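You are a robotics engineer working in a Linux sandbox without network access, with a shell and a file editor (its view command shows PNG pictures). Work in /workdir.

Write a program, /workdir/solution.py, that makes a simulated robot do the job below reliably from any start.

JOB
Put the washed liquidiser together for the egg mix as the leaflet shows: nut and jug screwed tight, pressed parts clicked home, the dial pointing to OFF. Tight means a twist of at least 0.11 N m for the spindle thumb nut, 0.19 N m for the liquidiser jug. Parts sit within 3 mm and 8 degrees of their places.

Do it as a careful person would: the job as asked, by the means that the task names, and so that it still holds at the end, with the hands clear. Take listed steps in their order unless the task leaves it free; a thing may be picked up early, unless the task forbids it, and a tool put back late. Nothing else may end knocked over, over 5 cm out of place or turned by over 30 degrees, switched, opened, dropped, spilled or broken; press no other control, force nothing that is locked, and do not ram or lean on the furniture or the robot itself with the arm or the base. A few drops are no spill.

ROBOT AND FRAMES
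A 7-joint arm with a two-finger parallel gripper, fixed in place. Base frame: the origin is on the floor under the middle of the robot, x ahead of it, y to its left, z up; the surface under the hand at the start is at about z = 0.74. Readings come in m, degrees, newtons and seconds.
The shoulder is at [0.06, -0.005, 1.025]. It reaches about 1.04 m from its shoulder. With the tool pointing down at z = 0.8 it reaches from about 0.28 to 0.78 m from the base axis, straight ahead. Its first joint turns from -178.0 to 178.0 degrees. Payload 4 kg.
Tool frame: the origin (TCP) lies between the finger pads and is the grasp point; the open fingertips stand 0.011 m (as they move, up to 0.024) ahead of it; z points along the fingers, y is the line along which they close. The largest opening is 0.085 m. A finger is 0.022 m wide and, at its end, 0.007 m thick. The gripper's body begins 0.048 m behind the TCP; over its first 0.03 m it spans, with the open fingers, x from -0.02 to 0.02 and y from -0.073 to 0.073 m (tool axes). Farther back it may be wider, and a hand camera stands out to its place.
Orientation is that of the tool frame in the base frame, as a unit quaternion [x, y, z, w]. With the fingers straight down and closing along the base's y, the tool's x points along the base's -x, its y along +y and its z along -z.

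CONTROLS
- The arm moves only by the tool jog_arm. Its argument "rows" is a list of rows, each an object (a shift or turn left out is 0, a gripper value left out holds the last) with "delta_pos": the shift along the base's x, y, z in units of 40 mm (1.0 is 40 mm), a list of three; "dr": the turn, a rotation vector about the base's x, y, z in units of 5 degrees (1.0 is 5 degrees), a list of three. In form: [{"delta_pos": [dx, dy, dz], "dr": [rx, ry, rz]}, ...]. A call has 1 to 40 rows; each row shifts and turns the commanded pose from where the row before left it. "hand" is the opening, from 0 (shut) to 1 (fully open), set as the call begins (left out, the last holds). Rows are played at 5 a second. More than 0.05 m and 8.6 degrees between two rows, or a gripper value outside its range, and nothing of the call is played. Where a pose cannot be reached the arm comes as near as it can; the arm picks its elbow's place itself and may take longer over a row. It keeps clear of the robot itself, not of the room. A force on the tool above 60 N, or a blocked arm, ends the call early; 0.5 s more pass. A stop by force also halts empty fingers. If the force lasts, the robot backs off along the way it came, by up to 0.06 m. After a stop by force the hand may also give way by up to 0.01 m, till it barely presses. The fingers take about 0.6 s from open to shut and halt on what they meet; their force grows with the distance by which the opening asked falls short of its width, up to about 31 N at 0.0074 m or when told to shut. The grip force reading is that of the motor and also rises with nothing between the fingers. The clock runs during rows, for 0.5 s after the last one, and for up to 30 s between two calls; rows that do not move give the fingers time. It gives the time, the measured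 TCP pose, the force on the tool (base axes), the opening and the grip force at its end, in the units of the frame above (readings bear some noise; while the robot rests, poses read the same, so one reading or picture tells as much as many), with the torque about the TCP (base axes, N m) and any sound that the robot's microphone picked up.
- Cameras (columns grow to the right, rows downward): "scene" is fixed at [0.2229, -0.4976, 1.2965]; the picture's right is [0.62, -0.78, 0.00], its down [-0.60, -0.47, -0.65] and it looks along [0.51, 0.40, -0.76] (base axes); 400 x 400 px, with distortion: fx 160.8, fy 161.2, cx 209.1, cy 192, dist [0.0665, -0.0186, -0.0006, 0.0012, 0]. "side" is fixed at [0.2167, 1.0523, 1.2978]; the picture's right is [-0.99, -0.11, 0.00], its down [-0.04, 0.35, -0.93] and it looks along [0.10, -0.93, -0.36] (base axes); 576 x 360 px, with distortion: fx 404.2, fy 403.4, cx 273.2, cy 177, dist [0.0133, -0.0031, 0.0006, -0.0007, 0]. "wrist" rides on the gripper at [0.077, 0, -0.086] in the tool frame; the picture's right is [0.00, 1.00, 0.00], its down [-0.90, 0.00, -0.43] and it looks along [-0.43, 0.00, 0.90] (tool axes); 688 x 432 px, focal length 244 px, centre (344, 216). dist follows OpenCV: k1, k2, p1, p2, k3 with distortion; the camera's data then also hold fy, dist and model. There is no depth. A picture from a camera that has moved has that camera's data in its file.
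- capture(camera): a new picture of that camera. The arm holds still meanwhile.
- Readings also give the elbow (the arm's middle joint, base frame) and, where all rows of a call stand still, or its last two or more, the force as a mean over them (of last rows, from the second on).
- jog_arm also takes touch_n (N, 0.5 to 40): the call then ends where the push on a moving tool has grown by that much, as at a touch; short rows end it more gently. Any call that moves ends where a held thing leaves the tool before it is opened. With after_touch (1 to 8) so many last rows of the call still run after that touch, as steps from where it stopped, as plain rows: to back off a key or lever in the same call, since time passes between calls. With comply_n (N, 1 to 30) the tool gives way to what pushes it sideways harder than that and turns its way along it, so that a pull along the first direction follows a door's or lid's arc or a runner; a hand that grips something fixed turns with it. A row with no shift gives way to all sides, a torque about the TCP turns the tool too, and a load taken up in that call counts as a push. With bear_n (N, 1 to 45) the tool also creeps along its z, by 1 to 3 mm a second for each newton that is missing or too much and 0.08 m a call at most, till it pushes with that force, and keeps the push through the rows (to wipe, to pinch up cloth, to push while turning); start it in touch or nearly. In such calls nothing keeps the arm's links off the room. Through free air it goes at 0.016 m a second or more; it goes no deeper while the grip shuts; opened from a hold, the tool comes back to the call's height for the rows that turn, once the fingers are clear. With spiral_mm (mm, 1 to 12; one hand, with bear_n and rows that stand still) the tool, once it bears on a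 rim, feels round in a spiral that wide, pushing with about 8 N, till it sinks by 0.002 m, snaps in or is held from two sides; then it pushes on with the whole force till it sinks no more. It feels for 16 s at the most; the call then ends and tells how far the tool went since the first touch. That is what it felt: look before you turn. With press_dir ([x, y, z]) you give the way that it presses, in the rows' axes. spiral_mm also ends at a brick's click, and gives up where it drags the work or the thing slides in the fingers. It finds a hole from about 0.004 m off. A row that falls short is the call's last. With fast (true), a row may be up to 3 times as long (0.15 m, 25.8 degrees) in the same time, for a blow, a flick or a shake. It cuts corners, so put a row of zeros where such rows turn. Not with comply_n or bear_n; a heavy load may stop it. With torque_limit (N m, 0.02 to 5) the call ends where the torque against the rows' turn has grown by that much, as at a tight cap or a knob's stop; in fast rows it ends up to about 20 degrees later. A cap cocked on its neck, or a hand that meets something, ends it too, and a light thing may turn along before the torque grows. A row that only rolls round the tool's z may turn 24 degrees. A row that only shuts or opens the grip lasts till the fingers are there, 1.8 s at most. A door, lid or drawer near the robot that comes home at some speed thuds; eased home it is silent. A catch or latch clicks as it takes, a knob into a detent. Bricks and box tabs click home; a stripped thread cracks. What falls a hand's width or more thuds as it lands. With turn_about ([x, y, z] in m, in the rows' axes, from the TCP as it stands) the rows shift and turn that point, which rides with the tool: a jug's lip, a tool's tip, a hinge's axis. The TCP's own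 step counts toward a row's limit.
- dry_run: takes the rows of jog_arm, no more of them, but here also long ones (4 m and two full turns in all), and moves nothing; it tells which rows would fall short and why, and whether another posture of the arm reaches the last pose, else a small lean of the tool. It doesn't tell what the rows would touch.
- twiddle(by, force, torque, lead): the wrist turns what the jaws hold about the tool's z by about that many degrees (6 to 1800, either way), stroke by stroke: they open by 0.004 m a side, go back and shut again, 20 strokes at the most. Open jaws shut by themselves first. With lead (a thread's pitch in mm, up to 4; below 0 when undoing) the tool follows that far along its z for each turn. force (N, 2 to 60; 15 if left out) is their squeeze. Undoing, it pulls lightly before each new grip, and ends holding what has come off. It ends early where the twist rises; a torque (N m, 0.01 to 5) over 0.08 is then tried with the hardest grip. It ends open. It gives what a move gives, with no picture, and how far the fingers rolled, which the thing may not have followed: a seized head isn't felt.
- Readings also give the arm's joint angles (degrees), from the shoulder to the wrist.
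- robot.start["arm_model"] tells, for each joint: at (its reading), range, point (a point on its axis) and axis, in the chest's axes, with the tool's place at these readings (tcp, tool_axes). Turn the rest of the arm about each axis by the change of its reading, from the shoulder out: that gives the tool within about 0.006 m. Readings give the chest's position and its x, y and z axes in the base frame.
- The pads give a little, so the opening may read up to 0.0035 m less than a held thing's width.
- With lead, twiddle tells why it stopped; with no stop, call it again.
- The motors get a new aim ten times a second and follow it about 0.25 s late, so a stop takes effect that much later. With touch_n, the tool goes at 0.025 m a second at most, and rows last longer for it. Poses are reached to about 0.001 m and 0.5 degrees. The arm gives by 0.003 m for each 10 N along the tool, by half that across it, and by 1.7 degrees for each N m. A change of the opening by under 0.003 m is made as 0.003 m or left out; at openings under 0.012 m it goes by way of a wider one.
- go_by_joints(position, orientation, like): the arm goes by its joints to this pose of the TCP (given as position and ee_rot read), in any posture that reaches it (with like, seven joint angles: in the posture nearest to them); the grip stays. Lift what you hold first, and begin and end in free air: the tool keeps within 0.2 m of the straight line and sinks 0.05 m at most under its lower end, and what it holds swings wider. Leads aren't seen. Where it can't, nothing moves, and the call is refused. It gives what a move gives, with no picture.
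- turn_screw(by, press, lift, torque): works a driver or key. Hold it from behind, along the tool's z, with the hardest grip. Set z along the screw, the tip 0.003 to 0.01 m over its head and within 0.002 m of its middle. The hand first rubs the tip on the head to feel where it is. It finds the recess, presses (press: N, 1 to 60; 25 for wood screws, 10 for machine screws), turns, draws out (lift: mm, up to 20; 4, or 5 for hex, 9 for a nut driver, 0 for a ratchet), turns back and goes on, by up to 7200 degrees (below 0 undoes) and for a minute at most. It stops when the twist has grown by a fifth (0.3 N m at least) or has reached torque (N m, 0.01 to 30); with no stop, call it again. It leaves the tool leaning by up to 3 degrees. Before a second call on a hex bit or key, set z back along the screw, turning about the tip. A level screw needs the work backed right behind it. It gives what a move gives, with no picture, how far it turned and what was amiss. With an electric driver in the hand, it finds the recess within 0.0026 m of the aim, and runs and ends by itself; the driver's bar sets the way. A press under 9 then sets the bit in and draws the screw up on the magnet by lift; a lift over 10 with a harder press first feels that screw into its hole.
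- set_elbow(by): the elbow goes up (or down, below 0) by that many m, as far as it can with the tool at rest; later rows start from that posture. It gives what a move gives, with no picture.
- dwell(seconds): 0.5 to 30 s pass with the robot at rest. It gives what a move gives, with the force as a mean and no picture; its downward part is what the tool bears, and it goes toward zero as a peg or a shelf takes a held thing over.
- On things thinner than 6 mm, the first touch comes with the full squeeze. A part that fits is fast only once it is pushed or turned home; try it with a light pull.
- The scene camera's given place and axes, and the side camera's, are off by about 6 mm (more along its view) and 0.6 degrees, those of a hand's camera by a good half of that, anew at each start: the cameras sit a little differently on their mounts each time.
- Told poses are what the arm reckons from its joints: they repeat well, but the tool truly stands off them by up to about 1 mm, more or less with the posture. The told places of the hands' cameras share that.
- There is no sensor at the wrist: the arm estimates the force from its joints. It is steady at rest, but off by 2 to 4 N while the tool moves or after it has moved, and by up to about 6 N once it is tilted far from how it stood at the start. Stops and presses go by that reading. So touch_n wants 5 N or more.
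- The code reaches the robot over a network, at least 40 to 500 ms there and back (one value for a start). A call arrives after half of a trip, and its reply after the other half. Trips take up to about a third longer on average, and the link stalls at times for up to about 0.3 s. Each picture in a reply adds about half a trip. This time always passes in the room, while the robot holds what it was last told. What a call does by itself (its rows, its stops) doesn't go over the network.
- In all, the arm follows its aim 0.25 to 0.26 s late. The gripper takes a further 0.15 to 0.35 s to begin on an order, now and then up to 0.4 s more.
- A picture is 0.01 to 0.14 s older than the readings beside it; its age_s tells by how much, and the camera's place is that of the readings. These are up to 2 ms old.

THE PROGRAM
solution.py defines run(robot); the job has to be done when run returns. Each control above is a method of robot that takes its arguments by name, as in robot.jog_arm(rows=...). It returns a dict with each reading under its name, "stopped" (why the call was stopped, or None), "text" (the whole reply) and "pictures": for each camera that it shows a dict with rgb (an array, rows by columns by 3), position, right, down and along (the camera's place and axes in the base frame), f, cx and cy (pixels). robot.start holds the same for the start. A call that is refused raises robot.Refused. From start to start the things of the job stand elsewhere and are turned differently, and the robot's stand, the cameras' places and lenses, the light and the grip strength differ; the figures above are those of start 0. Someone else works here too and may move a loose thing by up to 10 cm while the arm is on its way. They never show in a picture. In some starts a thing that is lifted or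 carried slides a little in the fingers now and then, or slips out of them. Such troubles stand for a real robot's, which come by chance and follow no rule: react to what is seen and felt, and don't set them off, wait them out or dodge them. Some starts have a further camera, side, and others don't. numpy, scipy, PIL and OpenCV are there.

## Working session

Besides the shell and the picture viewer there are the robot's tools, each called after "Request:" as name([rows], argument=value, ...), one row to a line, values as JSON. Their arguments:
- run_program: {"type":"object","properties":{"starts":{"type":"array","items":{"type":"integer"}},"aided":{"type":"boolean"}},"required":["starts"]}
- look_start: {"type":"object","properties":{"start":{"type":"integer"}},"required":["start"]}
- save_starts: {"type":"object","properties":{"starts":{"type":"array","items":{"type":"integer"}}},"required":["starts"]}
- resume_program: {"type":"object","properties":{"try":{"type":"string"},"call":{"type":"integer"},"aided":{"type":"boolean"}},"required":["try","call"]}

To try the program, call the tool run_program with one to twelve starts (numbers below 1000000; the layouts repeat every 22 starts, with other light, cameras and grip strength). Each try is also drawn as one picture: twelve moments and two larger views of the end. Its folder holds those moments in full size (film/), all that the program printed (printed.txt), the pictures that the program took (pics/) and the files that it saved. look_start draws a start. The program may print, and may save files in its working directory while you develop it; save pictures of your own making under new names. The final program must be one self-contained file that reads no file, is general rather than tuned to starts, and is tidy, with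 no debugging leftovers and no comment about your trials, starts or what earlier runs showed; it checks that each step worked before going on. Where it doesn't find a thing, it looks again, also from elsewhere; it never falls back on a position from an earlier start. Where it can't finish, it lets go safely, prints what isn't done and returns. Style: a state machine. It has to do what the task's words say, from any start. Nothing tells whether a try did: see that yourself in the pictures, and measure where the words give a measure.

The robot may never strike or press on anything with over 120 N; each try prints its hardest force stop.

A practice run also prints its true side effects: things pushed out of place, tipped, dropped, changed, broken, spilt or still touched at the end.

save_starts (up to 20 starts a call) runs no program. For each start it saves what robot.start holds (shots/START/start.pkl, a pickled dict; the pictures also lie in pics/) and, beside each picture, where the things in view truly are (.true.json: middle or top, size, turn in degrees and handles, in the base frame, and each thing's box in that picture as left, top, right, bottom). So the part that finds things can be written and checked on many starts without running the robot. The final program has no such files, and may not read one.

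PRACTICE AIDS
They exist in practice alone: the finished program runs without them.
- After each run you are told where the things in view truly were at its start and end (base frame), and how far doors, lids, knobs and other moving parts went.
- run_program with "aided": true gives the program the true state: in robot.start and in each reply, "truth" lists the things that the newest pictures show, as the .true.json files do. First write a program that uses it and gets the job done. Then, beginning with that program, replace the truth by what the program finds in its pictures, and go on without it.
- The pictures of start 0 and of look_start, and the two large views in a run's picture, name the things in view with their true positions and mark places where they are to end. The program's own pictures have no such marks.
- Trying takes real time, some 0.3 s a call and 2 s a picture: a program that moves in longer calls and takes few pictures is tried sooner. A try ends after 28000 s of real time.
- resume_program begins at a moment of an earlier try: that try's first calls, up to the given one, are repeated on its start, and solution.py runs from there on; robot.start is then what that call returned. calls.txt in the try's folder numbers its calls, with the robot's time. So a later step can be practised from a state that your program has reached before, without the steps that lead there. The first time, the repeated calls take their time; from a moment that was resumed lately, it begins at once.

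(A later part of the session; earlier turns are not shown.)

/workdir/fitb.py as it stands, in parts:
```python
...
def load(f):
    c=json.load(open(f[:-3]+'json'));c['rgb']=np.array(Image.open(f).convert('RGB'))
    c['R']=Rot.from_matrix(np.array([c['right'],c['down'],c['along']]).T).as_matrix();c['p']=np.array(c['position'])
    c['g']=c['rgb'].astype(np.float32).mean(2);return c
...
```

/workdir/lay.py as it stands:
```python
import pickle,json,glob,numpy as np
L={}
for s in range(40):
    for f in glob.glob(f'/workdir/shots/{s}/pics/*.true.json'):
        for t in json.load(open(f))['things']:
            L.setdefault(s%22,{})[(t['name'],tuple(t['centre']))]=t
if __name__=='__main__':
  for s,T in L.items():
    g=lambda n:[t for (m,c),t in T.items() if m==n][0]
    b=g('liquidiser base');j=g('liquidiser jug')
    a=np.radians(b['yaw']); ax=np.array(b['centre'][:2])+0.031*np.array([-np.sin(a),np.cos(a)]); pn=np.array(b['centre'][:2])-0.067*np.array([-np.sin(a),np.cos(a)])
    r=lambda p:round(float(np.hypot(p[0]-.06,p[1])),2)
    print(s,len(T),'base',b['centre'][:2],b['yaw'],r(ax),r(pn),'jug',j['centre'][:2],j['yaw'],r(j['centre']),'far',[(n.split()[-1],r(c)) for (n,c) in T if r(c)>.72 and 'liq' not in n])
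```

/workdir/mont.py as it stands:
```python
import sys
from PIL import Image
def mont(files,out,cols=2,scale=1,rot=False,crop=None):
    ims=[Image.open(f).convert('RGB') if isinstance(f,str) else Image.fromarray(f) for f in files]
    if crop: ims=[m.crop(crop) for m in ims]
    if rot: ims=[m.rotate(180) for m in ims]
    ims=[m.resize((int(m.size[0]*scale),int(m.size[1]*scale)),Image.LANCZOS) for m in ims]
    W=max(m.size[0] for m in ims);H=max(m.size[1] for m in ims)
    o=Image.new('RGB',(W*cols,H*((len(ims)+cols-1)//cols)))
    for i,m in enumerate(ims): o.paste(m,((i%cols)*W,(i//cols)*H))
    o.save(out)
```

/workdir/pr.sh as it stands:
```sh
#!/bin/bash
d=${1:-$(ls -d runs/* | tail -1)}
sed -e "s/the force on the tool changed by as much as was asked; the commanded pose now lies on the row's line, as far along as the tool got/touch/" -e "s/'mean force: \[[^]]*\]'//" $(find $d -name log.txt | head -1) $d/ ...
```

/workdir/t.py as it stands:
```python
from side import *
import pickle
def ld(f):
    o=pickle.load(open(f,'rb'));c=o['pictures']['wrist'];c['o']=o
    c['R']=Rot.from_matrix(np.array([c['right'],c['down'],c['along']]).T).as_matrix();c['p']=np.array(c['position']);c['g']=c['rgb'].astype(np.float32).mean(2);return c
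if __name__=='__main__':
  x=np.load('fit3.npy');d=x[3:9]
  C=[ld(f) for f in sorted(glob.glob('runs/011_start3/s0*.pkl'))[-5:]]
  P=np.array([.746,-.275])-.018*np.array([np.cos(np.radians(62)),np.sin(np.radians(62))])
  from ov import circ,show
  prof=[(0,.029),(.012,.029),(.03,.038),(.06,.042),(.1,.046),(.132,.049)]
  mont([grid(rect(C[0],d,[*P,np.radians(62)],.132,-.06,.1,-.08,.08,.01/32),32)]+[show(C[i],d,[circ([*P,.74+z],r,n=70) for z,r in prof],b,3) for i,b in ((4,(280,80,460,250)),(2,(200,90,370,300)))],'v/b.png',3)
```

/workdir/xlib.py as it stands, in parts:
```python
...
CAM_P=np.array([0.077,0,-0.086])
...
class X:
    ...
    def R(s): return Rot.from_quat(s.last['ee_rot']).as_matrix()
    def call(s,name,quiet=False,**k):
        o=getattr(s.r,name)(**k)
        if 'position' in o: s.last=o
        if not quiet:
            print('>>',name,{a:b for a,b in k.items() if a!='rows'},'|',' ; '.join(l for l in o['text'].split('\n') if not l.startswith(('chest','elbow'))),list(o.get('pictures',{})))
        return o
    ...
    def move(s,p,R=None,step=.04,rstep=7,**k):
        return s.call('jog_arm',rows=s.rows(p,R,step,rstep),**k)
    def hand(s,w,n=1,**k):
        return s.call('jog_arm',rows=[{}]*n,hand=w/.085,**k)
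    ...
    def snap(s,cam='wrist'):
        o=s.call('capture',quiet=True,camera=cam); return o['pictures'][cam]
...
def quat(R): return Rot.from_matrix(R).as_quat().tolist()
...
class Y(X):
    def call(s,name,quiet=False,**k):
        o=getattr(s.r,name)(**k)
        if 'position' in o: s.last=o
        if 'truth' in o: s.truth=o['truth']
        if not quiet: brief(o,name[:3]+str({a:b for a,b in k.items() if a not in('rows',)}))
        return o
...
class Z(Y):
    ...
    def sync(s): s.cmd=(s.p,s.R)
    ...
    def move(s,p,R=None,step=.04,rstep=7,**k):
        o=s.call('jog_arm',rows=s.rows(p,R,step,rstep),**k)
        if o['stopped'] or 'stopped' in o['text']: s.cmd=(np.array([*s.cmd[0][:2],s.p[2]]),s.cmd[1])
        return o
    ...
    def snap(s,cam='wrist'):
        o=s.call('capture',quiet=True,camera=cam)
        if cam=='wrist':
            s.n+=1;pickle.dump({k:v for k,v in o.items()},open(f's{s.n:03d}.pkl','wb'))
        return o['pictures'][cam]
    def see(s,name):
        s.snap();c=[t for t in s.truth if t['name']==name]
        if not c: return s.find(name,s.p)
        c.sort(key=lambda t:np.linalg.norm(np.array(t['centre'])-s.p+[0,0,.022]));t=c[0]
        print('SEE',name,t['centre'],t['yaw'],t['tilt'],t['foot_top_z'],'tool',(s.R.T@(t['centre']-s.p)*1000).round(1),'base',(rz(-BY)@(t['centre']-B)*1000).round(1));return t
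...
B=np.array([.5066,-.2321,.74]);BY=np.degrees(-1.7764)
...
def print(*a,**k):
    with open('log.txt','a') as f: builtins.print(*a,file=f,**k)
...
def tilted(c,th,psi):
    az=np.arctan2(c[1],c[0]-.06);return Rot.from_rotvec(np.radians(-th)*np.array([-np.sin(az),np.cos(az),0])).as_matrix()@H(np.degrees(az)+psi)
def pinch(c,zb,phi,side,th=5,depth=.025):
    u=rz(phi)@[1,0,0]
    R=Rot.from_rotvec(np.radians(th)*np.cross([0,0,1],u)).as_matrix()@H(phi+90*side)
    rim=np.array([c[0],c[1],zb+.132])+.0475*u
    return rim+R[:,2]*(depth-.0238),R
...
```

```bash
cd /workdir; tail -1 runs/017_start3/calls.txt; cat > e9.py <<'EOF'
def run(robot):
    x=Z(robot);x.sync();J='liquidiser jug'
    az=np.degrees(np.arctan2(B[1],B[0]-.06))
    Bx=B+[.001,0,0]
    zb=.74+.1125
    phi=np.degrees(np.arctan2(*(x.p-Bx)[[1,0]]))
    def turn(by,tl):
        R0=x.R;n=int(np.ceil(by/4));a=by/n
        x.call('jog_arm',rows=[dict(delta_pos=[0,0,-.004*a/360/.04],dr=[0,0,-a/5])]*n,turn_about=((Bx-x.p)*[1,1,0]).tolist(),torque_limit=tl);o=x.last;x.sync()
        d=Rot.from_matrix(R0@x.R.T).as_rotvec(degrees=True)[2];print('turned',d,'Taxis',o['ft_torque'][2]+np.cross(x.p-Bx,o['force'])[2]);t=x.see(J);print([(t['name'],t['yaw']) for t in x.truth if t['name'] in('jug collar','liquidiser base')]);return d,o['stopped']
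    x.hand(.03,quiet=True);x.move(*pinch(Bx,zb,phi,-1,depth=-.02),quiet=True);t=x.see(J)
    ph=az+180+50
    while phi<ph-1:
        phi=min(ph,phi+60);x.move(*pinch(Bx,zb,phi,-1,depth=-.02),quiet=True)
    x.move(*pinch(Bx,zb,phi,-1),quiet=True);x.hand(0,2)
    for tl in (.2,.2,.3,.3,.3,.45,.45,.6,.6,.8): turn(24,tl)
EOF
cat xlib.py e9.py > solution.py
```

```text
222 408.6 s capture
```

Request:
resume_program(try="017_start3", call=222, aided=true)

```text
start 3: the program ran to its end; ended at 452 s after 29 calls; force stops 0; side effects: jb jug is still touched; picture: runs/018_start3/film.png
truly, at the start (base frame, m): liquidiser base middle [0.477, -0.225, 0.798], turned -102.0 degrees; jug collar middle [0.556, 0.191, 0.765], turned 174.0 degrees; seal ring middle [0.663, 0.17, 0.744], turned -97.0 degrees; frothing disc middle [0.394, 0.091, 0.746], turned -81.0 degrees; egg beater star middle [0.721, 0.406, 0.746], turned 91.0 degrees; drive gear middle [0.611, -0.061, 0.746], turned 35.0 degrees; rubber buffer middle [0.389, 0.201, 0.746], turned 135.0 degrees; rubber buffer middle [0.609, 0.258, 0.746], turned 49.0 degrees; rubber buffer middle [0.418, 0.33, 0.746], turned 155.0 degrees; rubber buffer middle [0.54, -0.032, 0.746], turned -123.0 degrees; spindle thumb nut middle [0.684, 0.314, 0.748], turned -105.0 degrees; liquidiser jug middle [0.746, -0.275, 0.806], turned 62.0 degrees; jug lid middle [0.542, -0.417, 0.754], turned 111.0 degrees; filler stopper middle [0.616, -0.525, 0.752], turned -75.0 degrees; speed dial middle [0.654, -0.156, 0.749], turned 30.0 degrees
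truly, at the end (base frame, m): liquidiser base middle [0.51, -0.183, 0.798], turned -161.0 degrees; jug collar middle [0.524, -0.212, 0.866], turned -162.0 degrees; seal ring middle [0.523, -0.21, 0.85], turned -175.0 degrees; frothing disc middle [0.394, 0.091, 0.746], turned -81.0 degrees; egg beater star middle [0.721, 0.406, 0.746], turned 91.0 degrees; drive gear middle [0.611, -0.061, 0.746], turned 35.0 degrees; rubber buffer middle [0.524, -0.179, 0.831], turned 69.0 degrees; spindle thumb nut middle [0.684, 0.314, 0.748], turned -105.0 degrees; liquidiser jug middle [0.546, -0.211, 0.919], turned 6.0 degrees; jug lid middle [0.542, -0.417, 0.754], turned 111.0 degrees; filler stopper middle [0.616, -0.525, 0.752], turned -75.0 degrees; speed dial middle [0.654, -0.156, 0.749], turned 30.0 degrees
```

```bash
cd /workdir && ./pr.sh "" 400 | sed "s/'turn_about': [^]]*]//; s/SEE liquidiser jug//;s/base \[.*//;s/the commanded pose.*//"
```

```text
 [0.511, -0.214, 0.918] 77.0 0 [0.852, 0.984] tool [-16.3  50.5 113.2] 
jog{'hand': 0.0} t 427.0 [0.4634, -0.2503, 0.9823] F [-1.1, 0.6, 0.0] T [-0.2, -0.47, 0.02] w 0.0035 39.0 []
jog{, 'torque_limit': 0.2} t 428.4 [0.4622, -0.2465, 0.9823] F [-1.2, 1.5, 1.1] T [-0.08, 0.05, -0.01] w 0.0035 38.4 ['stopped in row 3: the torque grew by the amount asked; 
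turned 4.130218714970777 Taxis -0.09538000000000006
 [0.512, -0.215, 0.918] 71.0 0 [0.851, 0.984] tool [14.5 51.7 68.7] 
[('liquidiser base', -102.0), ('jug collar', -102.0)]
jog{, 'torque_limit': 0.2} t 430.6 [0.4616, -0.2442, 0.9821] F [-0.1, -0.1, -0.4] T [-0.04, -0.12, -0.07] w 0.0035 39.4 ['stopped in row 3: the torque grew by the amount asked; 
turned 3.868742941976242 Taxis -0.06661
 [0.514, -0.216, 0.918] 68.0 0 [0.851, 0.984] tool [15.  52.3 68.5] 
[('liquidiser base', -102.0), ('jug collar', -103.0)]
jog{, 'torque_limit': 0.3} t 432.9 [0.4609, -0.2411, 0.9821] F [1.1, 0.5, -0.1] T [-0.13, 0.05, 0.09] w 0.0035 38.9 ['stopped in row 3: the torque grew by the amount asked; 
turned 4.486152442835533 Taxis 0.07654999999999997
 [0.514, -0.216, 0.918] 65.0 0 [0.851, 0.984] tool [16.5 51.1 68.4] 
[('liquidiser base', -102.0), ('jug collar', -103.0)]
jog{, 'torque_limit': 0.3} t 434.9 [0.4608, -0.2409, 0.9821] F [-0.3, -0.6, 0.6] T [-0.16, -0.26, 0.23] w 0.0035 39.1 ['stopped in row 2: the torque grew by the amount asked; 
turned 0.3294694080449591 Taxis 0.25544000000000006
 [0.514, -0.216, 0.918] 65.0 0 [0.851, 0.984] tool [16.8 51.1 68.3] 
[('liquidiser base', -102.0), ('jug collar', -103.0)]
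jog{, 'torque_limit': 0.3} t 437.0 [0.4608, -0.2402, 0.9821] F [0.0, -1.8, 1.4] T [0.07, -0.2, 0.5] w 0.0035 38.6 ['stopped in row 2: the torque grew by the amount asked; 
turned 0.09095545167040418 Taxis 0.5842400000000001
 [0.514, -0.216, 0.918] 65.0 0 [0.851, 0.984] tool [16.3 51.1 68.2] 
[('liquidiser base', -102.0), ('jug collar', -103.0)]
jog{, 'torque_limit': 0.45} t 439.2 [0.4606, -0.2367, 0.9826] F [-2.1, 0.0, 0.7] T [-0.17, -0.4, 0.83] w 0.0041 39.8 ['stopped in row 3: the torque grew by the amount asked; 
turned 3.026547461578987 Taxis 0.82034
 [0.514, -0.214, 0.918] 65.0 1 [0.85, 0.985] tool [18.5 50.  68.5] 
[('liquidiser base', -103.0), ('jug collar', -104.0)]
jog{, 'torque_limit': 0.45} t 442.2 [0.4613, -0.2211, 0.9847] F [-3.1, -3.0, 3.1] T [-0.53, -0.05, 0.88] w 0.0107 42.5 []
turned 24.11369398897067 Taxis 1.0530000000000002
 [0.515, -0.207, 0.918] 62.0 5 [0.845, 0.99] tool [32.6 41.  69.2] 
[('liquidiser base', -105.0), ('jug collar', -106.0)]
jog{, 'torque_limit': 0.6} t 445.5 [0.4681, -0.2003, 0.9865] F [-9.0, 1.2, 9.4] T [0.12, 0.2, 1.05] w 0.0133 43.0 []
turned 23.585676615892677 Taxis 1.2888
 [0.521, -0.202, 0.918] 47.0 5 [0.846, 0.99] tool [36.1 36.2 69.9] 
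[('liquidiser base', -121.0), ('jug collar', -122.0)]
jog{, 'torque_limit': 0.6} t 448.4 [0.4842, -0.1844, 0.9869] F [-9.9, 4.9, 12.4] T [0.44, 0.22, 0.98] w 0.0151 42.5 []
turned 23.936153250587655 Taxis 1.3375699999999997
 [0.532, -0.203, 0.919] 28.0 5 [0.846, 0.991] tool [37.8 32.7 68.8] 
[('liquidiser base', -140.0), ('jug collar', -141.0)]
jog{, 'torque_limit': 0.8} t 451.2 [0.5083, -0.1756, 0.9865] F [-4.9, 7.0, 10.2] T [0.83, 0.12, 0.91] w 0.0157 43.1 []
turned 23.69351768975468 Taxis 1.1917499999999994
 [0.546, -0.211, 0.919] 6.0 5 [0.846, 0.991] tool [39.  31.7 68.6] 
[('liquidiser base', -161.0), ('jug collar', -162.0)]
```

```bash
cd /workdir
python - <<'EOF'
import pickle,numpy as np,json
from lay import L
from mont import mont
for s in range(0,22):
    o=pickle.load(open(f'shots/{s}/start.pkl','rb'))
    oth=[(n,c,t['yaw'],t.get('size')) for (n,c),t in L[s].items() if not any(k in n for k in ('buffer','liquidiser base','liquidiser jug','collar','seal','frothing','star','gear','thumb','jug lid','stopper','dial','button'))]
    print(s,o['position'],o['chest position'],list(o['pictures']),oth)
print(o['arm_model']);print(o.keys())
import os
f=[f'shots/{s}/pics/000_side.png' for s in (0,7,9,10,11,13,15,17,3,4)]
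f=[x for x in f if os.path.exists(x)][:4];print(f)
mont(f,'v/a.png',2,.9)
EOF
```

```text
0 [0.4279, 0.1678, 1.0479] [-0.0001, 0.0, 1.025] ['scene', 'wrist', 'side'] []
1 [0.3945, -0.3369, 1.0224] [0.0001, 0.0001, 1.0246] ['scene', 'wrist', 'side'] []
2 [0.3353, -0.3158, 1.1007] [0.0, 0.0, 1.0248] ['scene', 'wrist', 'side'] []
3 [0.4314, 0.1592, 1.0827] [-0.0, -0.0001, 1.0248] ['scene', 'wrist', 'side'] []
4 [0.3821, 0.2554, 1.1201] [-0.0, -0.0001, 1.0249] ['scene', 'wrist', 'side'] []
5 [0.4203, 0.186, 1.0689] [0.0, 0.0001, 1.0248] ['scene', 'wrist', 'side'] []
6 [0.3914, -0.2415, 1.1217] [-0.0002, -0.0001, 1.0247] ['scene', 'wrist', 'side'] []
7 [0.4029, -0.2001, 1.1202] [0.0001, 0.0001, 1.0248] ['scene', 'wrist', 'side'] []
8 [0.4186, 0.0841, 1.1213] [0.0, 0.0001, 1.0248] ['scene', 'wrist', 'side'] []
9 [0.3292, -0.3202, 1.1001] [0.0001, 0.0001, 1.025] ['scene', 'wrist', 'side'] []
10 [-0.0089, -0.4603, 1.0312] [-0.0001, 0.0001, 1.0248] ['scene', 'wrist', 'side'] []
11 [0.3981, -0.2298, 1.1161] [-0.0001, -0.0002, 1.0248] ['scene', 'wrist', 'side'] []
12 [0.4243, 0.179, 1.0698] [-0.0001, 0.0, 1.0248] ['scene', 'wrist', 'side'] []
13 [-0.0334, -0.375, 1.0654] [0.0001, -0.0001, 1.0247] ['scene', 'wrist', 'side'] []
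14 [0.4853, -0.245, 1.0418] [-0.0001, -0.0001, 1.0249] ['scene', 'wrist', 'side'] []
15 [0.4985, -0.2175, 1.0364] [-0.0001, -0.0001, 1.0249] ['scene', 'wrist', 'side'] []
16 [0.4593, -0.0204, 1.0188] [-0.0, -0.0, 1.0247] ['scene', 'wrist', 'side'] []
17 [0.2494, -0.2822, 1.1092] [0.0001, 0.0001, 1.0248] ['scene', 'wrist', 'side'] []
18 [0.3928, 0.2393, 1.1213] [-0.0, -0.0001, 1.0247] ['scene', 'wrist', 'side'] []
19 [0.4582, -0.0414, 1.0844] [0.0002, 0.0001, 1.0247] ['scene', 'wrist', 'side'] []
20 [0.4373, -0.3225, 1.068] [-0.0001, 0.0001, 1.0246] ['scene', 'wrist', 'side'] []
21 [0.4343, -0.1512, 1.0657] [-0.0001, 0.0, 1.0249] ['scene', 'wrist', 'side'] []
{'at': [-4.23, 13.2, 23.1, 88.53, -5.23, 79.29, -152.22], 'range': [[-175.0, 175.0], [-126.0, 126.0], [-175.0, 175.0], [2.0, 145.0], [-175.0, 175.0], [-117.0, 117.0], [-175.0, 175.0]], 'point': [[0.06, 0.0, -0.1284], [0.0596, -0.0054, 0.0], [0.107, -0.0153, 0.2048], [0.1578, -0.0131, 0.4091], [0.3419, -0.1029, 0.3699], [0.4341, -0.1512, 0.3503], [0.4343, -0.1511, 0.1829]], 'axis': [[0.0, 0.0, 1.0], [0.0738, 0.9973, 0.0], [-0.2277, 0.0169, -0.9736], [0.4489, 0.8891, -0.0896], [-0.8696, 0.4577, 0.1851], [0.4657, 0.8849, 0.0], [-0.0007, 0.0004, 1.0]], 'slides': [False, False, False, False, False, False, False], 'tcp': [0.4344, -0.1512, 0.0408], 'tool_axes': [[-1.0, -0.0003, -0.0007], [-0.0003, 1.0, -0.0004], [0.0007, -0.0004, -1.0]]}
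dict_keys(['stopped', 'text', 'time', 'position', 'ee_rot', 'force', 'ft_torque', 'width', 'grip_force', 'joint angles', 'elbow', 'chest position', 'chest axes', 'pictures', 'arm_model'])
['shots/0/pics/000_side.png', 'shots/7/pics/000_side.png', 'shots/9/pics/000_side.png', 'shots/10/pics/000_side.png']
```

View /workdir/v/a.png

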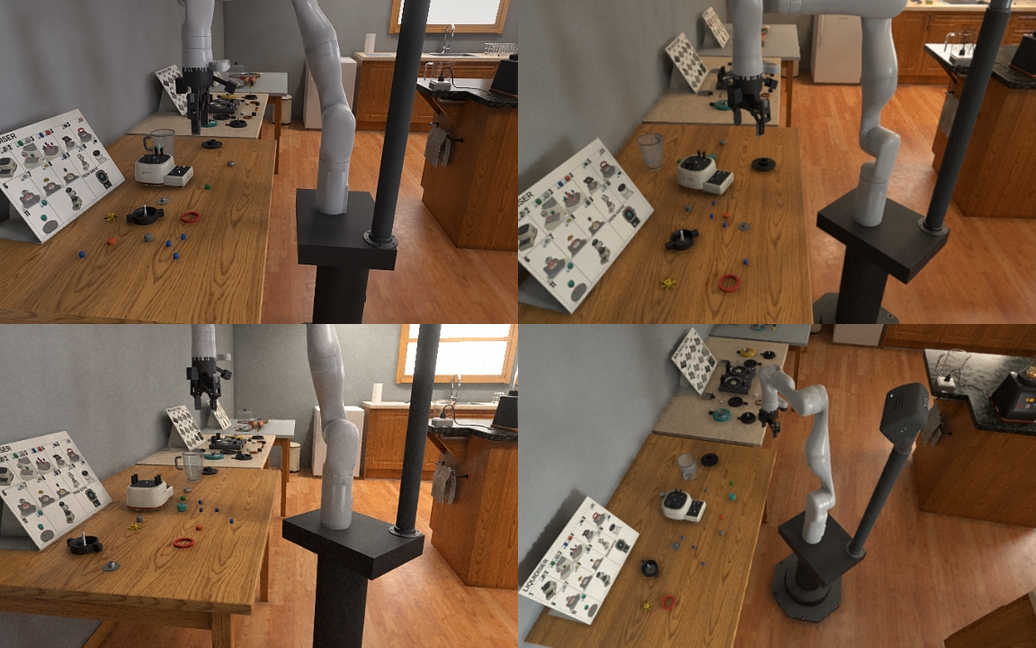

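```bash
cd /workdir && cat > e10.py <<'EOF'
def run(robot):
    x=Z(robot)
    def pose(az,r,z,th=25):
        c=np.array([.06+r*np.cos(np.radians(az)),r*np.sin(np.radians(az)),z]);R=tilted(c,th,0);return c-R@CAM_P,R
    p,R=pose(-80,.42,1.2)
    x.call('go_by_joints',position=p.tolist(),orientation=quat(R),like=[-80,0,0,90,0,70,0]);x.cmd=(p,R);print(x.last['joint angles'])
    for az,r,z in [(a,.42,1.2) for a in (-80,-40,0,40)]+[(a,.68,1.16) for a in (45,20,-5,-30,-55,-80)]:
        x.move(*pose(az,r,z));print(x.last['joint angles']);x.snap()
EOF
cat xlib.py e10.py > solution.py
```

```text
(no output)
```

Request:
run_program(starts=[0,1,2,3,4,5,6,7,8,9,10,11], aided=true)

```text
start 0: the program ran to its end; ended at 40 s after 21 calls; force stops 0; side effects: none; picture: runs/019_start0/film.png
truly, at the start (base frame, m): liquidiser base middle [0.651, -0.149, 0.798], turned -95.0 degrees; jug collar middle [0.617, 0.131, 0.765], turned 28.0 degrees; seal ring middle [0.484, 0.112, 0.744], turned 72.0 degrees; frothing disc middle [0.602, 0.017, 0.746], turned -67.0 degrees; egg beater star middle [0.723, 0.135, 0.746], turned 140.0 degrees; drive gear middle [0.661, 0.264, 0.746], turned 70.0 degrees; rubber buffer middle [0.709, 0.326, 0.746], turned 128.0 degrees; rubber buffer middle [0.476, 0.222, 0.746], turned 9.0 degrees; rubber buffer middle [0.507, 0.257, 0.746], turned -62.0 degrees; rubber buffer middle [0.472, 0.307, 0.746], turned -63.0 degrees; spindle thumb nut middle [0.57, 0.238, 0.748], turned -95.0 degrees; liquidiser jug middle [0.722, -0.325, 0.806], turned 7.0 degrees; jug lid middle [0.551, -0.557, 0.754], turned 31.0 degrees; filler stopper middle [0.781, -0.454, 0.752], turned -66.0 degrees; speed dial middle [0.425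, -0.32, 0.749], turned 84.0 degrees; pulse button middle [0.476, -0.097, 0.747], turned 73.0 degrees
truly, at the end (base frame, m): liquidiser base middle [0.651, -0.149, 0.798], turned -95.0 degrees; jug collar middle [0.617, 0.131, 0.765], turned 28.0 degrees; seal ring middle [0.484, 0.112, 0.744], turned 72.0 degrees; frothing disc middle [0.602, 0.017, 0.746], turned -67.0 degrees; egg beater star middle [0.723, 0.135, 0.746], turned 140.0 degrees; drive gear middle [0.661, 0.264, 0.746], turned 70.0 degrees; rubber buffer middle [0.709, 0.326, 0.746], turned 128.0 degrees; rubber buffer middle [0.476, 0.222, 0.746], turned 9.0 degrees; rubber buffer middle [0.507, 0.257, 0.746], turned -62.0 degrees; rubber buffer middle [0.472, 0.307, 0.746], turned -63.0 degrees; spindle thumb nut middle [0.57, 0.238, 0.748], turned -95.0 degrees; liquidiser jug middle [0.722, -0.325, 0.806], turned 7.0 degrees; jug lid middle [0.551, -0.557, 0.754], turned 31.0 degrees; filler stopper middle [0.781, -0.454, 0.752], turned -66.0 degrees; speed dial middle [0.425, -0.32, 0.749], turned 84.0 degrees; pulse button middle [0.476, -0.097, 0.747], turned 73.0 degrees

start 1: the program ran to its end; ended at 35 s after 21 calls; force stops 0; side effects: none; picture: runs/019_start1/film.png
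truly, at the start (base frame, m): liquidiser base middle [0.57, -0.149, 0.798], turned -86.0 degrees; jug collar middle [0.667, 0.203, 0.765], turned 43.0 degrees; seal ring middle [0.296, 0.122, 0.744], turned -3.0 degrees; frothing disc middle [0.627, 0.027, 0.746], turned 140.0 degrees; egg beater star middle [0.559, 0.238, 0.746], turned -134.0 degrees; drive gear middle [0.736, -0.057, 0.746], turned -156.0 degrees; rubber buffer middle [0.411, 0.08, 0.746], turned 119.0 degrees; rubber buffer middle [0.469, 0.112, 0.746], turned 83.0 degrees; rubber buffer middle [0.568, 0.119, 0.746], turned 86.0 degrees; rubber buffer middle [0.445, -0.052, 0.746], turned -114.0 degrees; spindle thumb nut middle [0.542, -0.002, 0.748], turned -108.0 degrees; liquidiser jug middle [0.663, -0.337, 0.806], turned -178.0 degrees; jug lid middle [0.415, -0.402, 0.754], turned 17.0 degrees; filler stopper middle [0.765, -0.217, 0.752], turned 37.0 degrees; speed dial middle [0.62, -0.043, 0.749], turned 1.0 degrees; pulse button middle [0.527, 0.093, 0.747], turned -171.0 degrees
truly, at the end (base frame, m): liquidiser base middle [0.57, -0.149, 0.798], turned -86.0 degrees; jug collar middle [0.667, 0.203, 0.765], turned 43.0 degrees; seal ring middle [0.296, 0.122, 0.744], turned -3.0 degrees; frothing disc middle [0.627, 0.027, 0.746], turned 140.0 degrees; egg beater star middle [0.559, 0.238, 0.746], turned -134.0 degrees; drive gear middle [0.736, -0.057, 0.746], turned -156.0 degrees; spindle thumb nut middle [0.542, -0.002, 0.748], turned -108.0 degrees; liquidiser jug middle [0.663, -0.337, 0.806], turned -178.0 degrees; jug lid middle [0.415, -0.402, 0.754], turned 17.0 degrees; filler stopper middle [0.765, -0.217, 0.752], turned 37.0 degrees; speed dial middle [0.62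, -0.043, 0.749], turned 1.0 degrees; pulse button middle [0.527, 0.093, 0.747], turned -171.0 degrees

start 2: the program ran to its end; ended at 40 s after 21 calls; force stops 0; side effects: none; picture: runs/019_start2/film.png
truly, at the start (base frame, m): liquidiser base middle [0.645, -0.177, 0.798], turned -98.0 degrees; jug collar middle [0.6, 0.165, 0.765], turned 44.0 degrees; seal ring middle [0.609, 0.322, 0.744], turned 107.0 degrees; frothing disc middle [0.594, 0.037, 0.746], turned 39.0 degrees; egg beater star middle [0.68, 0.417, 0.746], turned 62.0 degrees; drive gear middle [0.712, -0.045, 0.746], turned -129.0 degrees; rubber buffer middle [0.585, -0.042, 0.746], turned -148.0 degrees; rubber buffer middle [0.531, 0.305, 0.746], turned 178.0 degrees; rubber buffer middle [0.724, 0.141, 0.746], turned -177.0 degrees; spindle thumb nut middle [0.783, 0.325, 0.748], turned -159.0 degrees; liquidiser jug middle [0.704, -0.345, 0.806], turned -94.0 degrees; jug lid middle [0.435, -0.57, 0.754], turned 165.0 degrees; filler stopper middle [0.838, -0.183, 0.752], turned 32.0 degrees; speed dial middle [0.437, -0.272, 0.749], turned 73.0 degrees; pulse button middle [0.384, -0.321, 0.747], turned 104.0 degrees
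truly, at the end (base frame, m): liquidiser base middle [0.645, -0.177, 0.798], turned -98.0 degrees; jug collar middle [0.6, 0.165, 0.765], turned 44.0 degrees; seal ring middle [0.609, 0.322, 0.744], turned 107.0 degrees; frothing disc middle [0.594, 0.037, 0.746], turned 39.0 degrees; egg beater star middle [0.68, 0.417, 0.746], turned 62.0 degrees; drive gear middle [0.712, -0.045, 0.746], turned -129.0 degrees; rubber buffer middle [0.531, 0.305, 0.746], turned 178.0 degrees; spindle thumb nut middle [0.783, 0.325, 0.748], turned -159.0 degrees; liquidiser jug middle [0.704, -0.345, 0.806], turned -94.0 degrees; jug lid middle [0.435, -0.57, 0.754], turned 165.0 degrees; filler stopper middle [0.838, -0.183, 0.752], turned 32.0 degrees; speed dial middle [0.437, -0.272, 0.749], turned 73.0 degrees

start 3: the program ran to its end; ended at 39 s after 21 calls; force stops 0; side effects: none; picture: runs/019_start3/film.png
truly, at the start (base frame, m): liquidiser base middle [0.477, -0.225, 0.798], turned -102.0 degrees; jug collar middle [0.556, 0.191, 0.765], turned 174.0 degrees; seal ring middle [0.663, 0.17, 0.744], turned -97.0 degrees; frothing disc middle [0.394, 0.091, 0.746], turned -81.0 degrees; egg beater star middle [0.721, 0.406, 0.746], turned 91.0 degrees; drive gear middle [0.611, -0.061, 0.746], turned 35.0 degrees; rubber buffer middle [0.389, 0.201, 0.746], turned 135.0 degrees; rubber buffer middle [0.609, 0.258, 0.746], turned 49.0 degrees; rubber buffer middle [0.418, 0.33, 0.746], turned 155.0 degrees; rubber buffer middle [0.54, -0.032, 0.746], turned -123.0 degrees; spindle thumb nut middle [0.684, 0.314, 0.748], turned -105.0 degrees; liquidiser jug middle [0.746, -0.275, 0.806], turned 62.0 degrees; jug lid middle [0.542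, -0.417, 0.754], turned 111.0 degrees; filler stopper middle [0.616, -0.525, 0.752], turned -75.0 degrees; speed dial middle [0.654, -0.156, 0.749], turned 30.0 degrees
truly, at the end (base frame, m): liquidiser base middle [0.477, -0.225, 0.798], turned -102.0 degrees; jug collar middle [0.556, 0.191, 0.765], turned 174.0 degrees; seal ring middle [0.663, 0.17, 0.744], turned -97.0 degrees; frothing disc middle [0.394, 0.091, 0.746], turned -81.0 degrees; egg beater star middle [0.721, 0.406, 0.746], turned 91.0 degrees; drive gear middle [0.611, -0.061, 0.746], turned 35.0 degrees; spindle thumb nut middle [0.684, 0.314, 0.748], turned -105.0 degrees; liquidiser jug middle [0.746, -0.275, 0.806], turned 62.0 degrees; jug lid middle [0.542, -0.417, 0.754], turned 111.0 degrees; filler stopper middle [0.616, -0.525, 0.752], turned -75.0 degrees; speed dial middle [0.654, -0.156, 0.749], turned 30.0 degrees

start 4: the program ran to its end; ended at 36 s after 21 calls; force stops 0; side effects: none; picture: runs/019_start4/film.png
truly, at the start (base frame, m): liquidiser base middle [0.604, -0.174, 0.798], turned 101.0 degrees; jug collar middle [0.724, 0.16, 0.765], turned -38.0 degrees; seal ring middle [0.485, 0.264, 0.744], turned -98.0 degrees; frothing disc middle [0.601, 0.028, 0.746], turned -56.0 degrees; egg beater star middle [0.405, 0.108, 0.746], turned -158.0 degrees; drive gear middle [0.592, 0.293, 0.746], turned -156.0 degrees; rubber buffer middle [0.584, -0.052, 0.746], turned -66.0 degrees; rubber buffer middle [0.55, 0.168, 0.746], turned -34.0 degrees; rubber buffer middle [0.63, 0.33, 0.746], turned -85.0 degrees; spindle thumb nut middle [0.497, -0.047, 0.748], turned 160.0 degrees; liquidiser jug middle [0.824, -0.416, 0.806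], turned 110.0 degrees; jug lid middle [0.558, -0.462, 0.754], turned 89.0 degrees; filler stopper middle [0.525, -0.302, 0.752], turned 30.0 degrees; speed dial middle [0.768, -0.118, 0.749], turned 147.0 degrees; pulse button middle [0.707, -0.291, 0.747], turned -171.0 degrees
truly, at the end (base frame, m): liquidiser base middle [0.604, -0.174, 0.798], turned 101.0 degrees; jug collar middle [0.724, 0.16, 0.765], turned -38.0 degrees; seal ring middle [0.485, 0.264, 0.744], turned -98.0 degrees; frothing disc middle [0.601, 0.028, 0.746], turned -56.0 degrees; egg beater star middle [0.405, 0.108, 0.746], turned -158.0 degrees; drive gear middle [0.592, 0.293, 0.746], turned -156.0 degrees; spindle thumb nut middle [0.497, -0.047, 0.748], turned 160.0 degrees; liquidiser jug middle [0.824, -0.416, 0.806], turned 110.0 degrees; jug lid middle [0.558, -0.462, 0.754], turned 89.0 degrees; filler stopper middle [0.525, -0.302, 0.752], turned 30.0 degrees; speed dial middle [0.768, -0.118, 0.749], turned 147.0 degrees; pulse button middle [0.707, -0.291, 0.747], turned -171.0 degrees

start 5: the program ran to its end; ended at 37 s after 21 calls; force stops 0; side effects: none; picture: runs/019_start5/film.png
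truly, at the start (base frame, m): liquidiser base middle [0.597, -0.141, 0.798], turned -86.0 degrees; jug collar middle [0.565, 0.282, 0.765], turned -49.0 degrees; seal ring middle [0.649, 0.485, 0.744], turned 67.0 degrees; frothing disc middle [0.524, 0.092, 0.746], turned 22.0 degrees; egg beater star middle [0.693, 0.018, 0.746], turned -131.0 degrees; drive gear middle [0.462, -0.023, 0.746], turned -120.0 degrees; rubber buffer middle [0.449, 0.043, 0.746], turned 54.0 degrees; rubber buffer middle [0.335, 0.227, 0.746], turned -79.0 degrees; rubber buffer middle [0.594, 0.083, 0.746], turned 19.0 degrees; rubber buffer middle [0.67, 0.21, 0.746], turned -176.0 degrees; spindle thumb nut middle [0.473, 0.418, 0.748], turned -90.0 degrees; liquidiser jug middle [0.6, -0.337, 0.806], turned -124.0 degrees; jug lid middle [0.425, -0.505, 0.754], turned 43.0 degrees; filler stopper middle [0.409, -0.017, 0.752], turned 85.0 degrees; speed dial middle [0.439, -0.225, 0.749], turned -106.0 degrees; pulse button middle [0.437, -0.073, 0.747], turned 155.0 degrees
truly, at the end (base frame, m): liquidiser base middle [0.597, -0.141, 0.798], turned -86.0 degrees; jug collar middle [0.565, 0.282, 0.765], turned -49.0 degrees; seal ring middle [0.649, 0.485, 0.744], turned 67.0 degrees; frothing disc middle [0.524, 0.092, 0.746], turned 22.0 degrees; egg beater star middle [0.693, 0.018, 0.746], turned -131.0 degrees; drive gear middle [0.462, -0.023, 0.746], turned -120.0 degrees; spindle thumb nut middle [0.473, 0.418, 0.748], turned -90.0 degrees; liquidiser jug middle [0.6, -0.337, 0.806], turned -124.0 degrees; jug lid middle [0.425, -0.505, 0.754], turned 43.0 degrees; filler stopper middle [0.409, -0.017, 0.752], turned 85.0 degrees; speed dial middle [0.439,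 -0.225, 0.749], turned -106.0 degrees

start 6: the program ran to its end; ended at 32 s after 21 calls; force stops 0; side effects: none; picture: runs/019_start6/film.png
truly, at the start (base frame, m): liquidiser base middle [0.571, 0.088, 0.798], turned -10.0 degrees; jug collar middle [0.667, 0.329, 0.765], turned -45.0 degrees; seal ring middle [0.4, 0.23, 0.744], turned 42.0 degrees; frothing disc middle [0.518, 0.456, 0.746], turned 146.0 degrees; egg beater star middle [0.609, 0.585, 0.746], turned 13.0 degrees; rubber buffer middle [0.325, 0.337, 0.746], turned 144.0 degrees; rubber buffer middle [0.35, 0.373, 0.746], turned -111.0 degrees; rubber buffer middle [0.721, 0.463, 0.746], turned -117.0 degrees; rubber buffer middle [0.466, 0.239, 0.746], turned 98.0 degrees; spindle thumb nut middle [0.411, 0.377, 0.748], turned 177.0 degrees; liquidiser jug middle [0.644, -0.202, 0.806], turned 6.0 degrees; jug lid middle [0.479, -0.281, 0.754], turned -111.0 degrees; filler stopper middle [0.581, -0.11, 0.752], turned -170.0 degrees; speed dial middle [0.448, -0.067, 0.749], turned 47.0 degrees; pulse button middle [0.693, -0.338, 0.747], turned 76.0 degrees
truly, at the end (base frame, m): liquidiser base middle [0.571, 0.088, 0.798], turned -10.0 degrees; jug collar middle [0.667, 0.329, 0.765], turned -45.0 degrees; seal ring middle [0.4, 0.23, 0.744], turned 42.0 degrees; frothing disc middle [0.518, 0.456, 0.746], turned 146.0 degrees; egg beater star middle [0.609, 0.585, 0.746], turned 13.0 degrees; spindle thumb nut middle [0.411, 0.377, 0.748], turned 177.0 degrees; liquidiser jug middle [0.644, -0.202, 0.806], turned 6.0 degrees; jug lid middle [0.479, -0.281, 0.754], turned -111.0 degrees; filler stopper middle [0.581, -0.11, 0.752], turned -170.0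 degrees; speed dial middle [0.448, -0.067, 0.749], turned 47.0 degrees; pulse button middle [0.693, -0.338, 0.747], turned 76.0 degrees; upper waffle plate middle [0.435, -0.783, 0.764], turned -80.0 degrees

start 7: the program ran to its end; ended at 39 s after 21 calls; force stops 0; side effects: none; picture: runs/019_start7/film.png
truly, at the start (base frame, m): liquidiser base middle [0.349, -0.531, 0.798], turned -154.0 degrees; jug collar middle [0.583, -0.311, 0.765], turned -4.0 degrees; seal ring middle [0.575, -0.088, 0.744], turned -147.0 degrees; frothing disc middle [0.396, -0.241, 0.746], turned 154.0 degrees; egg beater star middle [0.7, -0.197, 0.746], turned -131.0 degrees; drive gear middle [0.409, -0.32, 0.746], turned 109.0 degrees; rubber buffer middle [0.4, -0.404, 0.746], turned 29.0 degrees; rubber buffer middle [0.441, -0.284, 0.746], turned 90.0 degrees; rubber buffer middle [0.447, -0.35, 0.746], turned 98.0 degrees; rubber buffer middle [0.494, -0.116, 0.746], turned 6.0 degrees; spindle thumb nut middle [0.484, -0.436, 0.748], turned -159.0 degrees; liquidiser jug middle [0.421, -0.775, 0.806], turned -141.0 degrees; jug lid middle [0.098, -0.476, 0.754], turned 99.0 degrees; filler stopper middle [0.231, -0.652, 0.752], turned 97.0 degrees; speed dial middle [0.108, -0.74, 0.749], turned 28.0 degrees; pulse button middle [0.34, -0.728, 0.747], turned -162.0 degrees
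truly, at the end (base frame, m): liquidiser base middle [0.349, -0.531, 0.798], turned -154.0 degrees; jug collar middle [0.583, -0.311, 0.765], turned -4.0 degrees; seal ring middle [0.575, -0.088, 0.744], turned -147.0 degrees; frothing disc middle [0.396, -0.241, 0.746], turned 154.0 degrees; egg beater star middle [0.7, -0.197, 0.746], turned -131.0 degrees; drive gear middle [0.409, -0.32, 0.746], turned 109.0 degrees; rubber buffer middle [0.441, -0.284, 0.746], turned 90.0 degrees; rubber buffer middle [0.447, -0.35, 0.746], turned 98.0 degrees; rubber buffer middle [0.494, -0.116, 0.746], turned 6.0 degrees; spindle thumb nut middle [0.484, -0.436, 0.748], turned -159.0 degrees; liquidiser jug middle [0.421, -0.775, 0.806], turned -141.0 degrees; jug lid middle [0.098, -0.476, 0.754], turned 99.0 degrees; filler stopper middle [0.231, -0.652, 0.752], turned 97.0 degrees; speed dial middle [0.108, -0.74, 0.749], turned 28.0 degrees; pulse button middle [0.34, -0.728, 0.747], turned -162.0 degrees

start 8: the program ran to its end; ended at 32 s after 21 calls; force stops 0; side effects: none; picture: runs/019_start8/film.png
truly, at the start (base frame, m): liquidiser base middle [0.683, 0.047, 0.798], turned 15.0 degrees; jug collar middle [0.496, 0.006, 0.765], turned 99.0 degrees; seal ring middle [0.527, 0.441, 0.744], turned -122.0 degrees; frothing disc middle [0.587, 0.288, 0.746], turned -104.0 degrees; egg beater star middle [0.68, 0.354, 0.746], turned 32.0 degrees; drive gear middle [0.431, 0.376, 0.746], turned -38.0 degrees; rubber buffer middle [0.409, 0.052, 0.746], turned 128.0 degrees; rubber buffer middle [0.512, 0.284, 0.746], turned -108.0 degrees; rubber buffer middle [0.353, 0.074, 0.746], turned -103.0 degrees; rubber buffer middle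 [0.715, 0.419, 0.746], turned -156.0 degrees; spindle thumb nut middle [0.308, 0.231, 0.748], turned -47.0 degrees; liquidiser jug middle [0.745, -0.188, 0.806], turned -37.0 degrees; jug lid middle [0.473, -0.286, 0.754], turned 75.0 degrees; filler stopper middle [0.492, -0.127, 0.752], turned 22.0 degrees; speed dial middle [0.562, 0.146, 0.749], turned 1.0 degrees; pulse button middle [0.566, -0.42, 0.747], turned 97.0 degrees
truly, at the end (base frame, m): liquidiser base middle [0.683, 0.047, 0.798], turned 15.0 degrees; jug collar middle [0.496, 0.006, 0.765], turned 99.0 degrees; seal ring middle [0.527, 0.441, 0.744], turned -122.0 degrees; frothing disc middle [0.587, 0.288, 0.746], turned -104.0 degrees; spindle thumb nut middle [0.308, 0.231, 0.748], turned -47.0 degrees; liquidiser jug middle [0.745, -0.188, 0.806], turned -37.0 degrees; jug lid middle [0.473, -0.286, 0.754], turned 75.0 degrees; filler stopper middle [0.492, -0.127, 0.752], turned 22.0 degrees; speed dial middle [0.562, 0.146, 0.749], turned 1.0 degrees; pulse button middle [0.566, -0.42, 0.747], turned 97.0 degrees; upper waffle plate middle [0.435, -0.783, 0.764], turned -80.0 degrees

start 9: the program ran to its end; ended at 29 s after 21 calls; force stops 0; side effects: none; picture: runs/019_start9/film.png
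truly, at the start (base frame, m): liquidiser base middle [0.437, -0.549, 0.798], turned -45.0 degrees; jug collar middle [0.738, -0.29, 0.765], turned 123.0 degrees; seal ring middle [0.51, -0.156, 0.744], turned 118.0 degrees; frothing disc middle [0.714, -0.144, 0.746], turned 152.0 degrees; egg beater star middle [0.579, -0.349, 0.746], turned -144.0 degrees; drive gear middle [0.422, -0.223, 0.746], turned 120.0 degrees; rubber buffer middle [0.292, -0.325, 0.746], turned 12.0 degrees; rubber buffer middle [0.311, -0.208, 0.746], turned 149.0 degrees; rubber buffer middle [0.335, -0.36, 0.746], turned 142.0 degrees; rubber buffer middle [0.294, -0.437, 0.746], turned 72.0 degrees; spindle thumb nut middle [0.542, -0.397, 0.748], turned 9.0 degrees; liquidiser jug middle [0.17, -0.74, 0.806], turned -34.0 degrees; jug lid middle [0.022, -0.826, 0.754], turned 156.0 degrees; filler stopper middle [0.388, -0.404, 0.752], turned 161.0 degrees; speed dial middle [0.263, -0.593, 0.749], turned 41.0 degrees; pulse button middle [0.325, -0.512, 0.747], turned -40.0 degrees
truly, at the end (base frame, m): liquidiser base middle [0.437, -0.549, 0.798], turned -45.0 degrees; jug collar middle [0.738, -0.29, 0.765], turned 123.0 degrees; seal ring middle [0.51, -0.156, 0.744], turned 118.0 degrees; frothing disc middle [0.714, -0.144, 0.746], turned 152.0 degrees; egg beater star middle [0.579, -0.349, 0.746], turned -144.0 degrees; drive gear middle [0.422, -0.223, 0.746], turned 120.0 degrees; rubber buffer middle [0.292, -0.325, 0.746], turned 12.0 degrees; rubber buffer middle [0.311, -0.208, 0.746], turned 149.0 degrees; rubber buffer middle [0.335, -0.36, 0.746], turned 142.0 degrees; spindle thumb nut middle [0.542, -0.397, 0.748], turned 9.0 degrees; liquidiser jug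 middle [0.17, -0.74, 0.806], turned -34.0 degrees; jug lid middle [0.022, -0.826, 0.754], turned 156.0 degrees; filler stopper middle [0.388, -0.404, 0.752], turned 161.0 degrees; speed dial middle [0.263, -0.593, 0.749], turned 41.0 degrees; pulse button middle [0.325, -0.512, 0.747], turned -40.0 degrees; leaflet middle [0.761, -0.567, 0.873], turned -133.0 degrees

start 10: the program ran to its end; ended at 33 s after 21 calls; force stops 0; side effects: none; picture: runs/019_start10/film.png
truly, at the start (base frame, m): liquidiser base middle [0.5, -0.471, 0.798], turned -138.0 degrees; jug collar middle [0.762, -0.273, 0.765], turned 105.0 degrees; seal ring middle [0.756, -0.092, 0.744], turned -163.0 degrees; frothing disc middle [0.62, -0.316, 0.746], turned -144.0 degrees; egg beater star middle [0.835, -0.128, 0.746], turned 169.0 degrees; drive gear middle [0.365, -0.331, 0.746], turned -97.0 degrees; rubber buffer middle [0.354, -0.524, 0.746], turned -80.0 degrees; rubber buffer middle [0.556, -0.261, 0.746], turned -61.0 degrees; spindle thumb nut middle [0.414, -0.252, 0.748], turned 114.0 degrees; liquidiser jug middle [0.384, -0.648, 0.806], turned 50.0 degrees; jug lid middle [0.232, -0.704, 0.754], turned -122.0 degrees; filler stopper middle [0.261, -0.403, 0.752], turned -29.0 degrees; speed dial middle [0.552, -0.624, 0.749], turned 93.0 degrees; pulse button middle [0.216, -0.489, 0.747], turned -138.0 degrees
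truly, at the end (base frame, m): liquidiser base middle [0.5, -0.471, 0.798], turned -138.0 degrees; jug collar middle [0.762, -0.273, 0.765], turned 105.0 degrees; seal ring middle [0.756, -0.092, 0.744], turned -163.0 degrees; frothing disc middle [0.62, -0.316, 0.746], turned -144.0 degrees; egg beater star middle [0.835, -0.128, 0.746], turned 169.0 degrees; drive gear middle [0.365, -0.331, 0.746], turned -97.0 degrees; spindle thumb nut middle [0.414, -0.252, 0.748], turned 114.0 degrees; liquidiser jug middle [0.384, -0.648, 0.806], turned 50.0 degrees; jug lid middle [0.232, -0.704, 0.754], turned -122.0 degrees; filler stopper middle [0.261, -0.403, 0.752], turned -29.0 degrees; speed dial middle [0.552, -0.624, 0.749], turned 93.0 degrees; pulse button middle [0.216, -0.489, 0.747], turned -138.0 degrees

start 11: the program ran to its end; ended at 36 s after 21 calls; force stops 0; side effects: none; picture: runs/019_start11/film.png
truly, at the start (base frame, m): liquidiser base middle [0.386, -0.591, 0.798], turned 126.0 degrees; jug collar middle [0.638, -0.442, 0.765], turned -127.0 degrees; seal ring middle [0.294, -0.191, 0.744], turned -100.0 degrees; frothing disc middle [0.733, -0.267, 0.746], turned -172.0 degrees; egg beater star middle [0.635, -0.173, 0.746], turned 15.0 degrees; drive gear middle [0.499, -0.24, 0.746], turned 71.0 degrees; rubber buffer middle [0.662, -0.277, 0.746], turned -124.0 degrees; rubber buffer middle [0.509, -0.193, 0.746], turned -111.0 degrees; rubber buffer middle [0.272, -0.378, 0.746], turned -89.0 degrees; rubber buffer middle [0.552, -0.198, 0.746], turned 67.0 degrees; spindle thumb nut middle [0.454, -0.461, 0.748], turned -123.0 degrees; liquidiser jug middle [0.443, -0.848, 0.806], turned -32.0 degrees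; jug lid middle [0.136, -0.686, 0.754], turned 139.0 degrees; filler stopper middle [0.161, -0.57, 0.752], turned 32.0 degrees; speed dial middle [0.257, -0.694, 0.749], turned -20.0 degrees
truly, at the end (base frame, m): liquidiser base middle [0.386, -0.591, 0.798], turned 126.0 degrees; jug collar middle [0.638, -0.442, 0.765], turned -127.0 degrees; seal ring middle [0.294, -0.191, 0.744], turned -100.0 degrees; frothing disc middle [0.733, -0.267, 0.746], turned -172.0 degrees; egg beater star middle [0.635, -0.173, 0.746], turned 15.0 degrees; drive gear middle [0.499, -0.24, 0.746], turned 71.0 degrees; rubber buffer middle [0.662, -0.277, 0.746], turned -124.0 degrees; rubber buffer middle [0.272, -0.378, 0.746], turned -89.0 degrees; spindle thumb nut middle [0.454, -0.461, 0.748], turned -123.0 degrees; liquidiser jug middle [0.443, -0.848, 0.806], turned -32.0 degrees; jug lid middle [0.136, -0.686, 0.754], turned 139.0 degrees; filler stopper middle [0.161, -0.57, 0.752], turned 32.0 degrees; speed dial middle [0.257, -0.694, 0.749], turned -20.0 degrees; pulse button middle [0.116, -0.524, 0.747], turned -122.0 degrees
```

```bash
cd /workdir; ./pr.sh "" 200 | head -8
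```

```text
go_{'position': [0.12712534768304584, -0.38068676395037543, 1.089515924160814], 'orientation': [0.7478861310934711, -0.6275509767631346, 0.16580236352810063, 0.1391247020847505], 'like': [-80, 0, 0, 9
[-86.9, -6.8, -5.7, 110.1, -1.3, 51.5, 1.6]
jog{} t 8.0 [0.1272, -0.3808, 1.0895] F [-0.7, -1.8, -0.7] T [0.17, -0.2, -0.02] w 0.0853 0.0 []
[-86.8, -6.8, -5.7, 110.1, -1.3, 51.5, 1.5]
jog{} t 10.2 [0.3562, -0.2479, 1.0895] F [0.3, 1.4, 0.3] T [-0.25, -0.33, -0.12] w 0.0853 0.0 []
[-69.8, -6.9, -25.7, 109.4, -5.4, 52.1, 5.9]
jog{} t 12.2 [0.4461, 0.0006, 1.0896] F [-1.4, -1.1, -0.5] T [0.15, -0.46, 0.21] w 0.0853 0.1 []
[-51.4, -8.7, -43.2, 109.2, -10.9, 52.5, 11.9]
```

```bash
cd /workdir; ./pr.sh "" 200 | grep '^\[' ; cat > sur.py <<'EOF'
from t import *
from mont import mont
def views(s): return [ld(f) for f in sorted(glob.glob(f'runs/019_start{s}/s0*.pkl'))]
if __name__=='__main__':
    C=views(7)
    mont([c['rgb'] for c in [C[1],C[2],C[7],C[9]]],'v/a.png',2,.85)
    print([t for c in C for t in c['o']['truth'] if t['name']=='leaflet'][:1])
EOF
python sur.py
```

```text
[-86.9, -6.8, -5.7, 110.1, -1.3, 51.5, 1.6]
[-86.8, -6.8, -5.7, 110.1, -1.3, 51.5, 1.5]
[-69.8, -6.9, -25.7, 109.4, -5.4, 52.1, 5.9]
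[-51.4, -8.7, -43.2, 109.2, -10.9, 52.5, 11.9]
[-34.8, -14.1, -57.9, 108.9, -21.9, 55.6, 24.0]
[-108.2, -38.8, -122.0, 70.2, -44.0, 65.2, 28.8]
[-131.6, -40.6, -117.1, 70.0, -47.9, 67.3, 31.1]
[-155.6, -41.9, -113.8, 70.1, -50.7, 68.8, 32.6]
[-175.3, -55.3, -85.8, 70.7, -74.3, 84.9, 40.8]
[-175.3, -55.3, -85.8, 70.8, -74.3, 84.9, 40.8]
[-175.3, -47.9, -85.3, 86.2, -66.0, 77.8, 46.2]
[{'name': 'leaflet', 'centre': [0.802, -0.473, 0.873], 'size': [0.42, 0.193, 0.265], 'yaw': -146.0, 'tilt': 0, 'foot_top_z': [0.74, 1.005]}]
```

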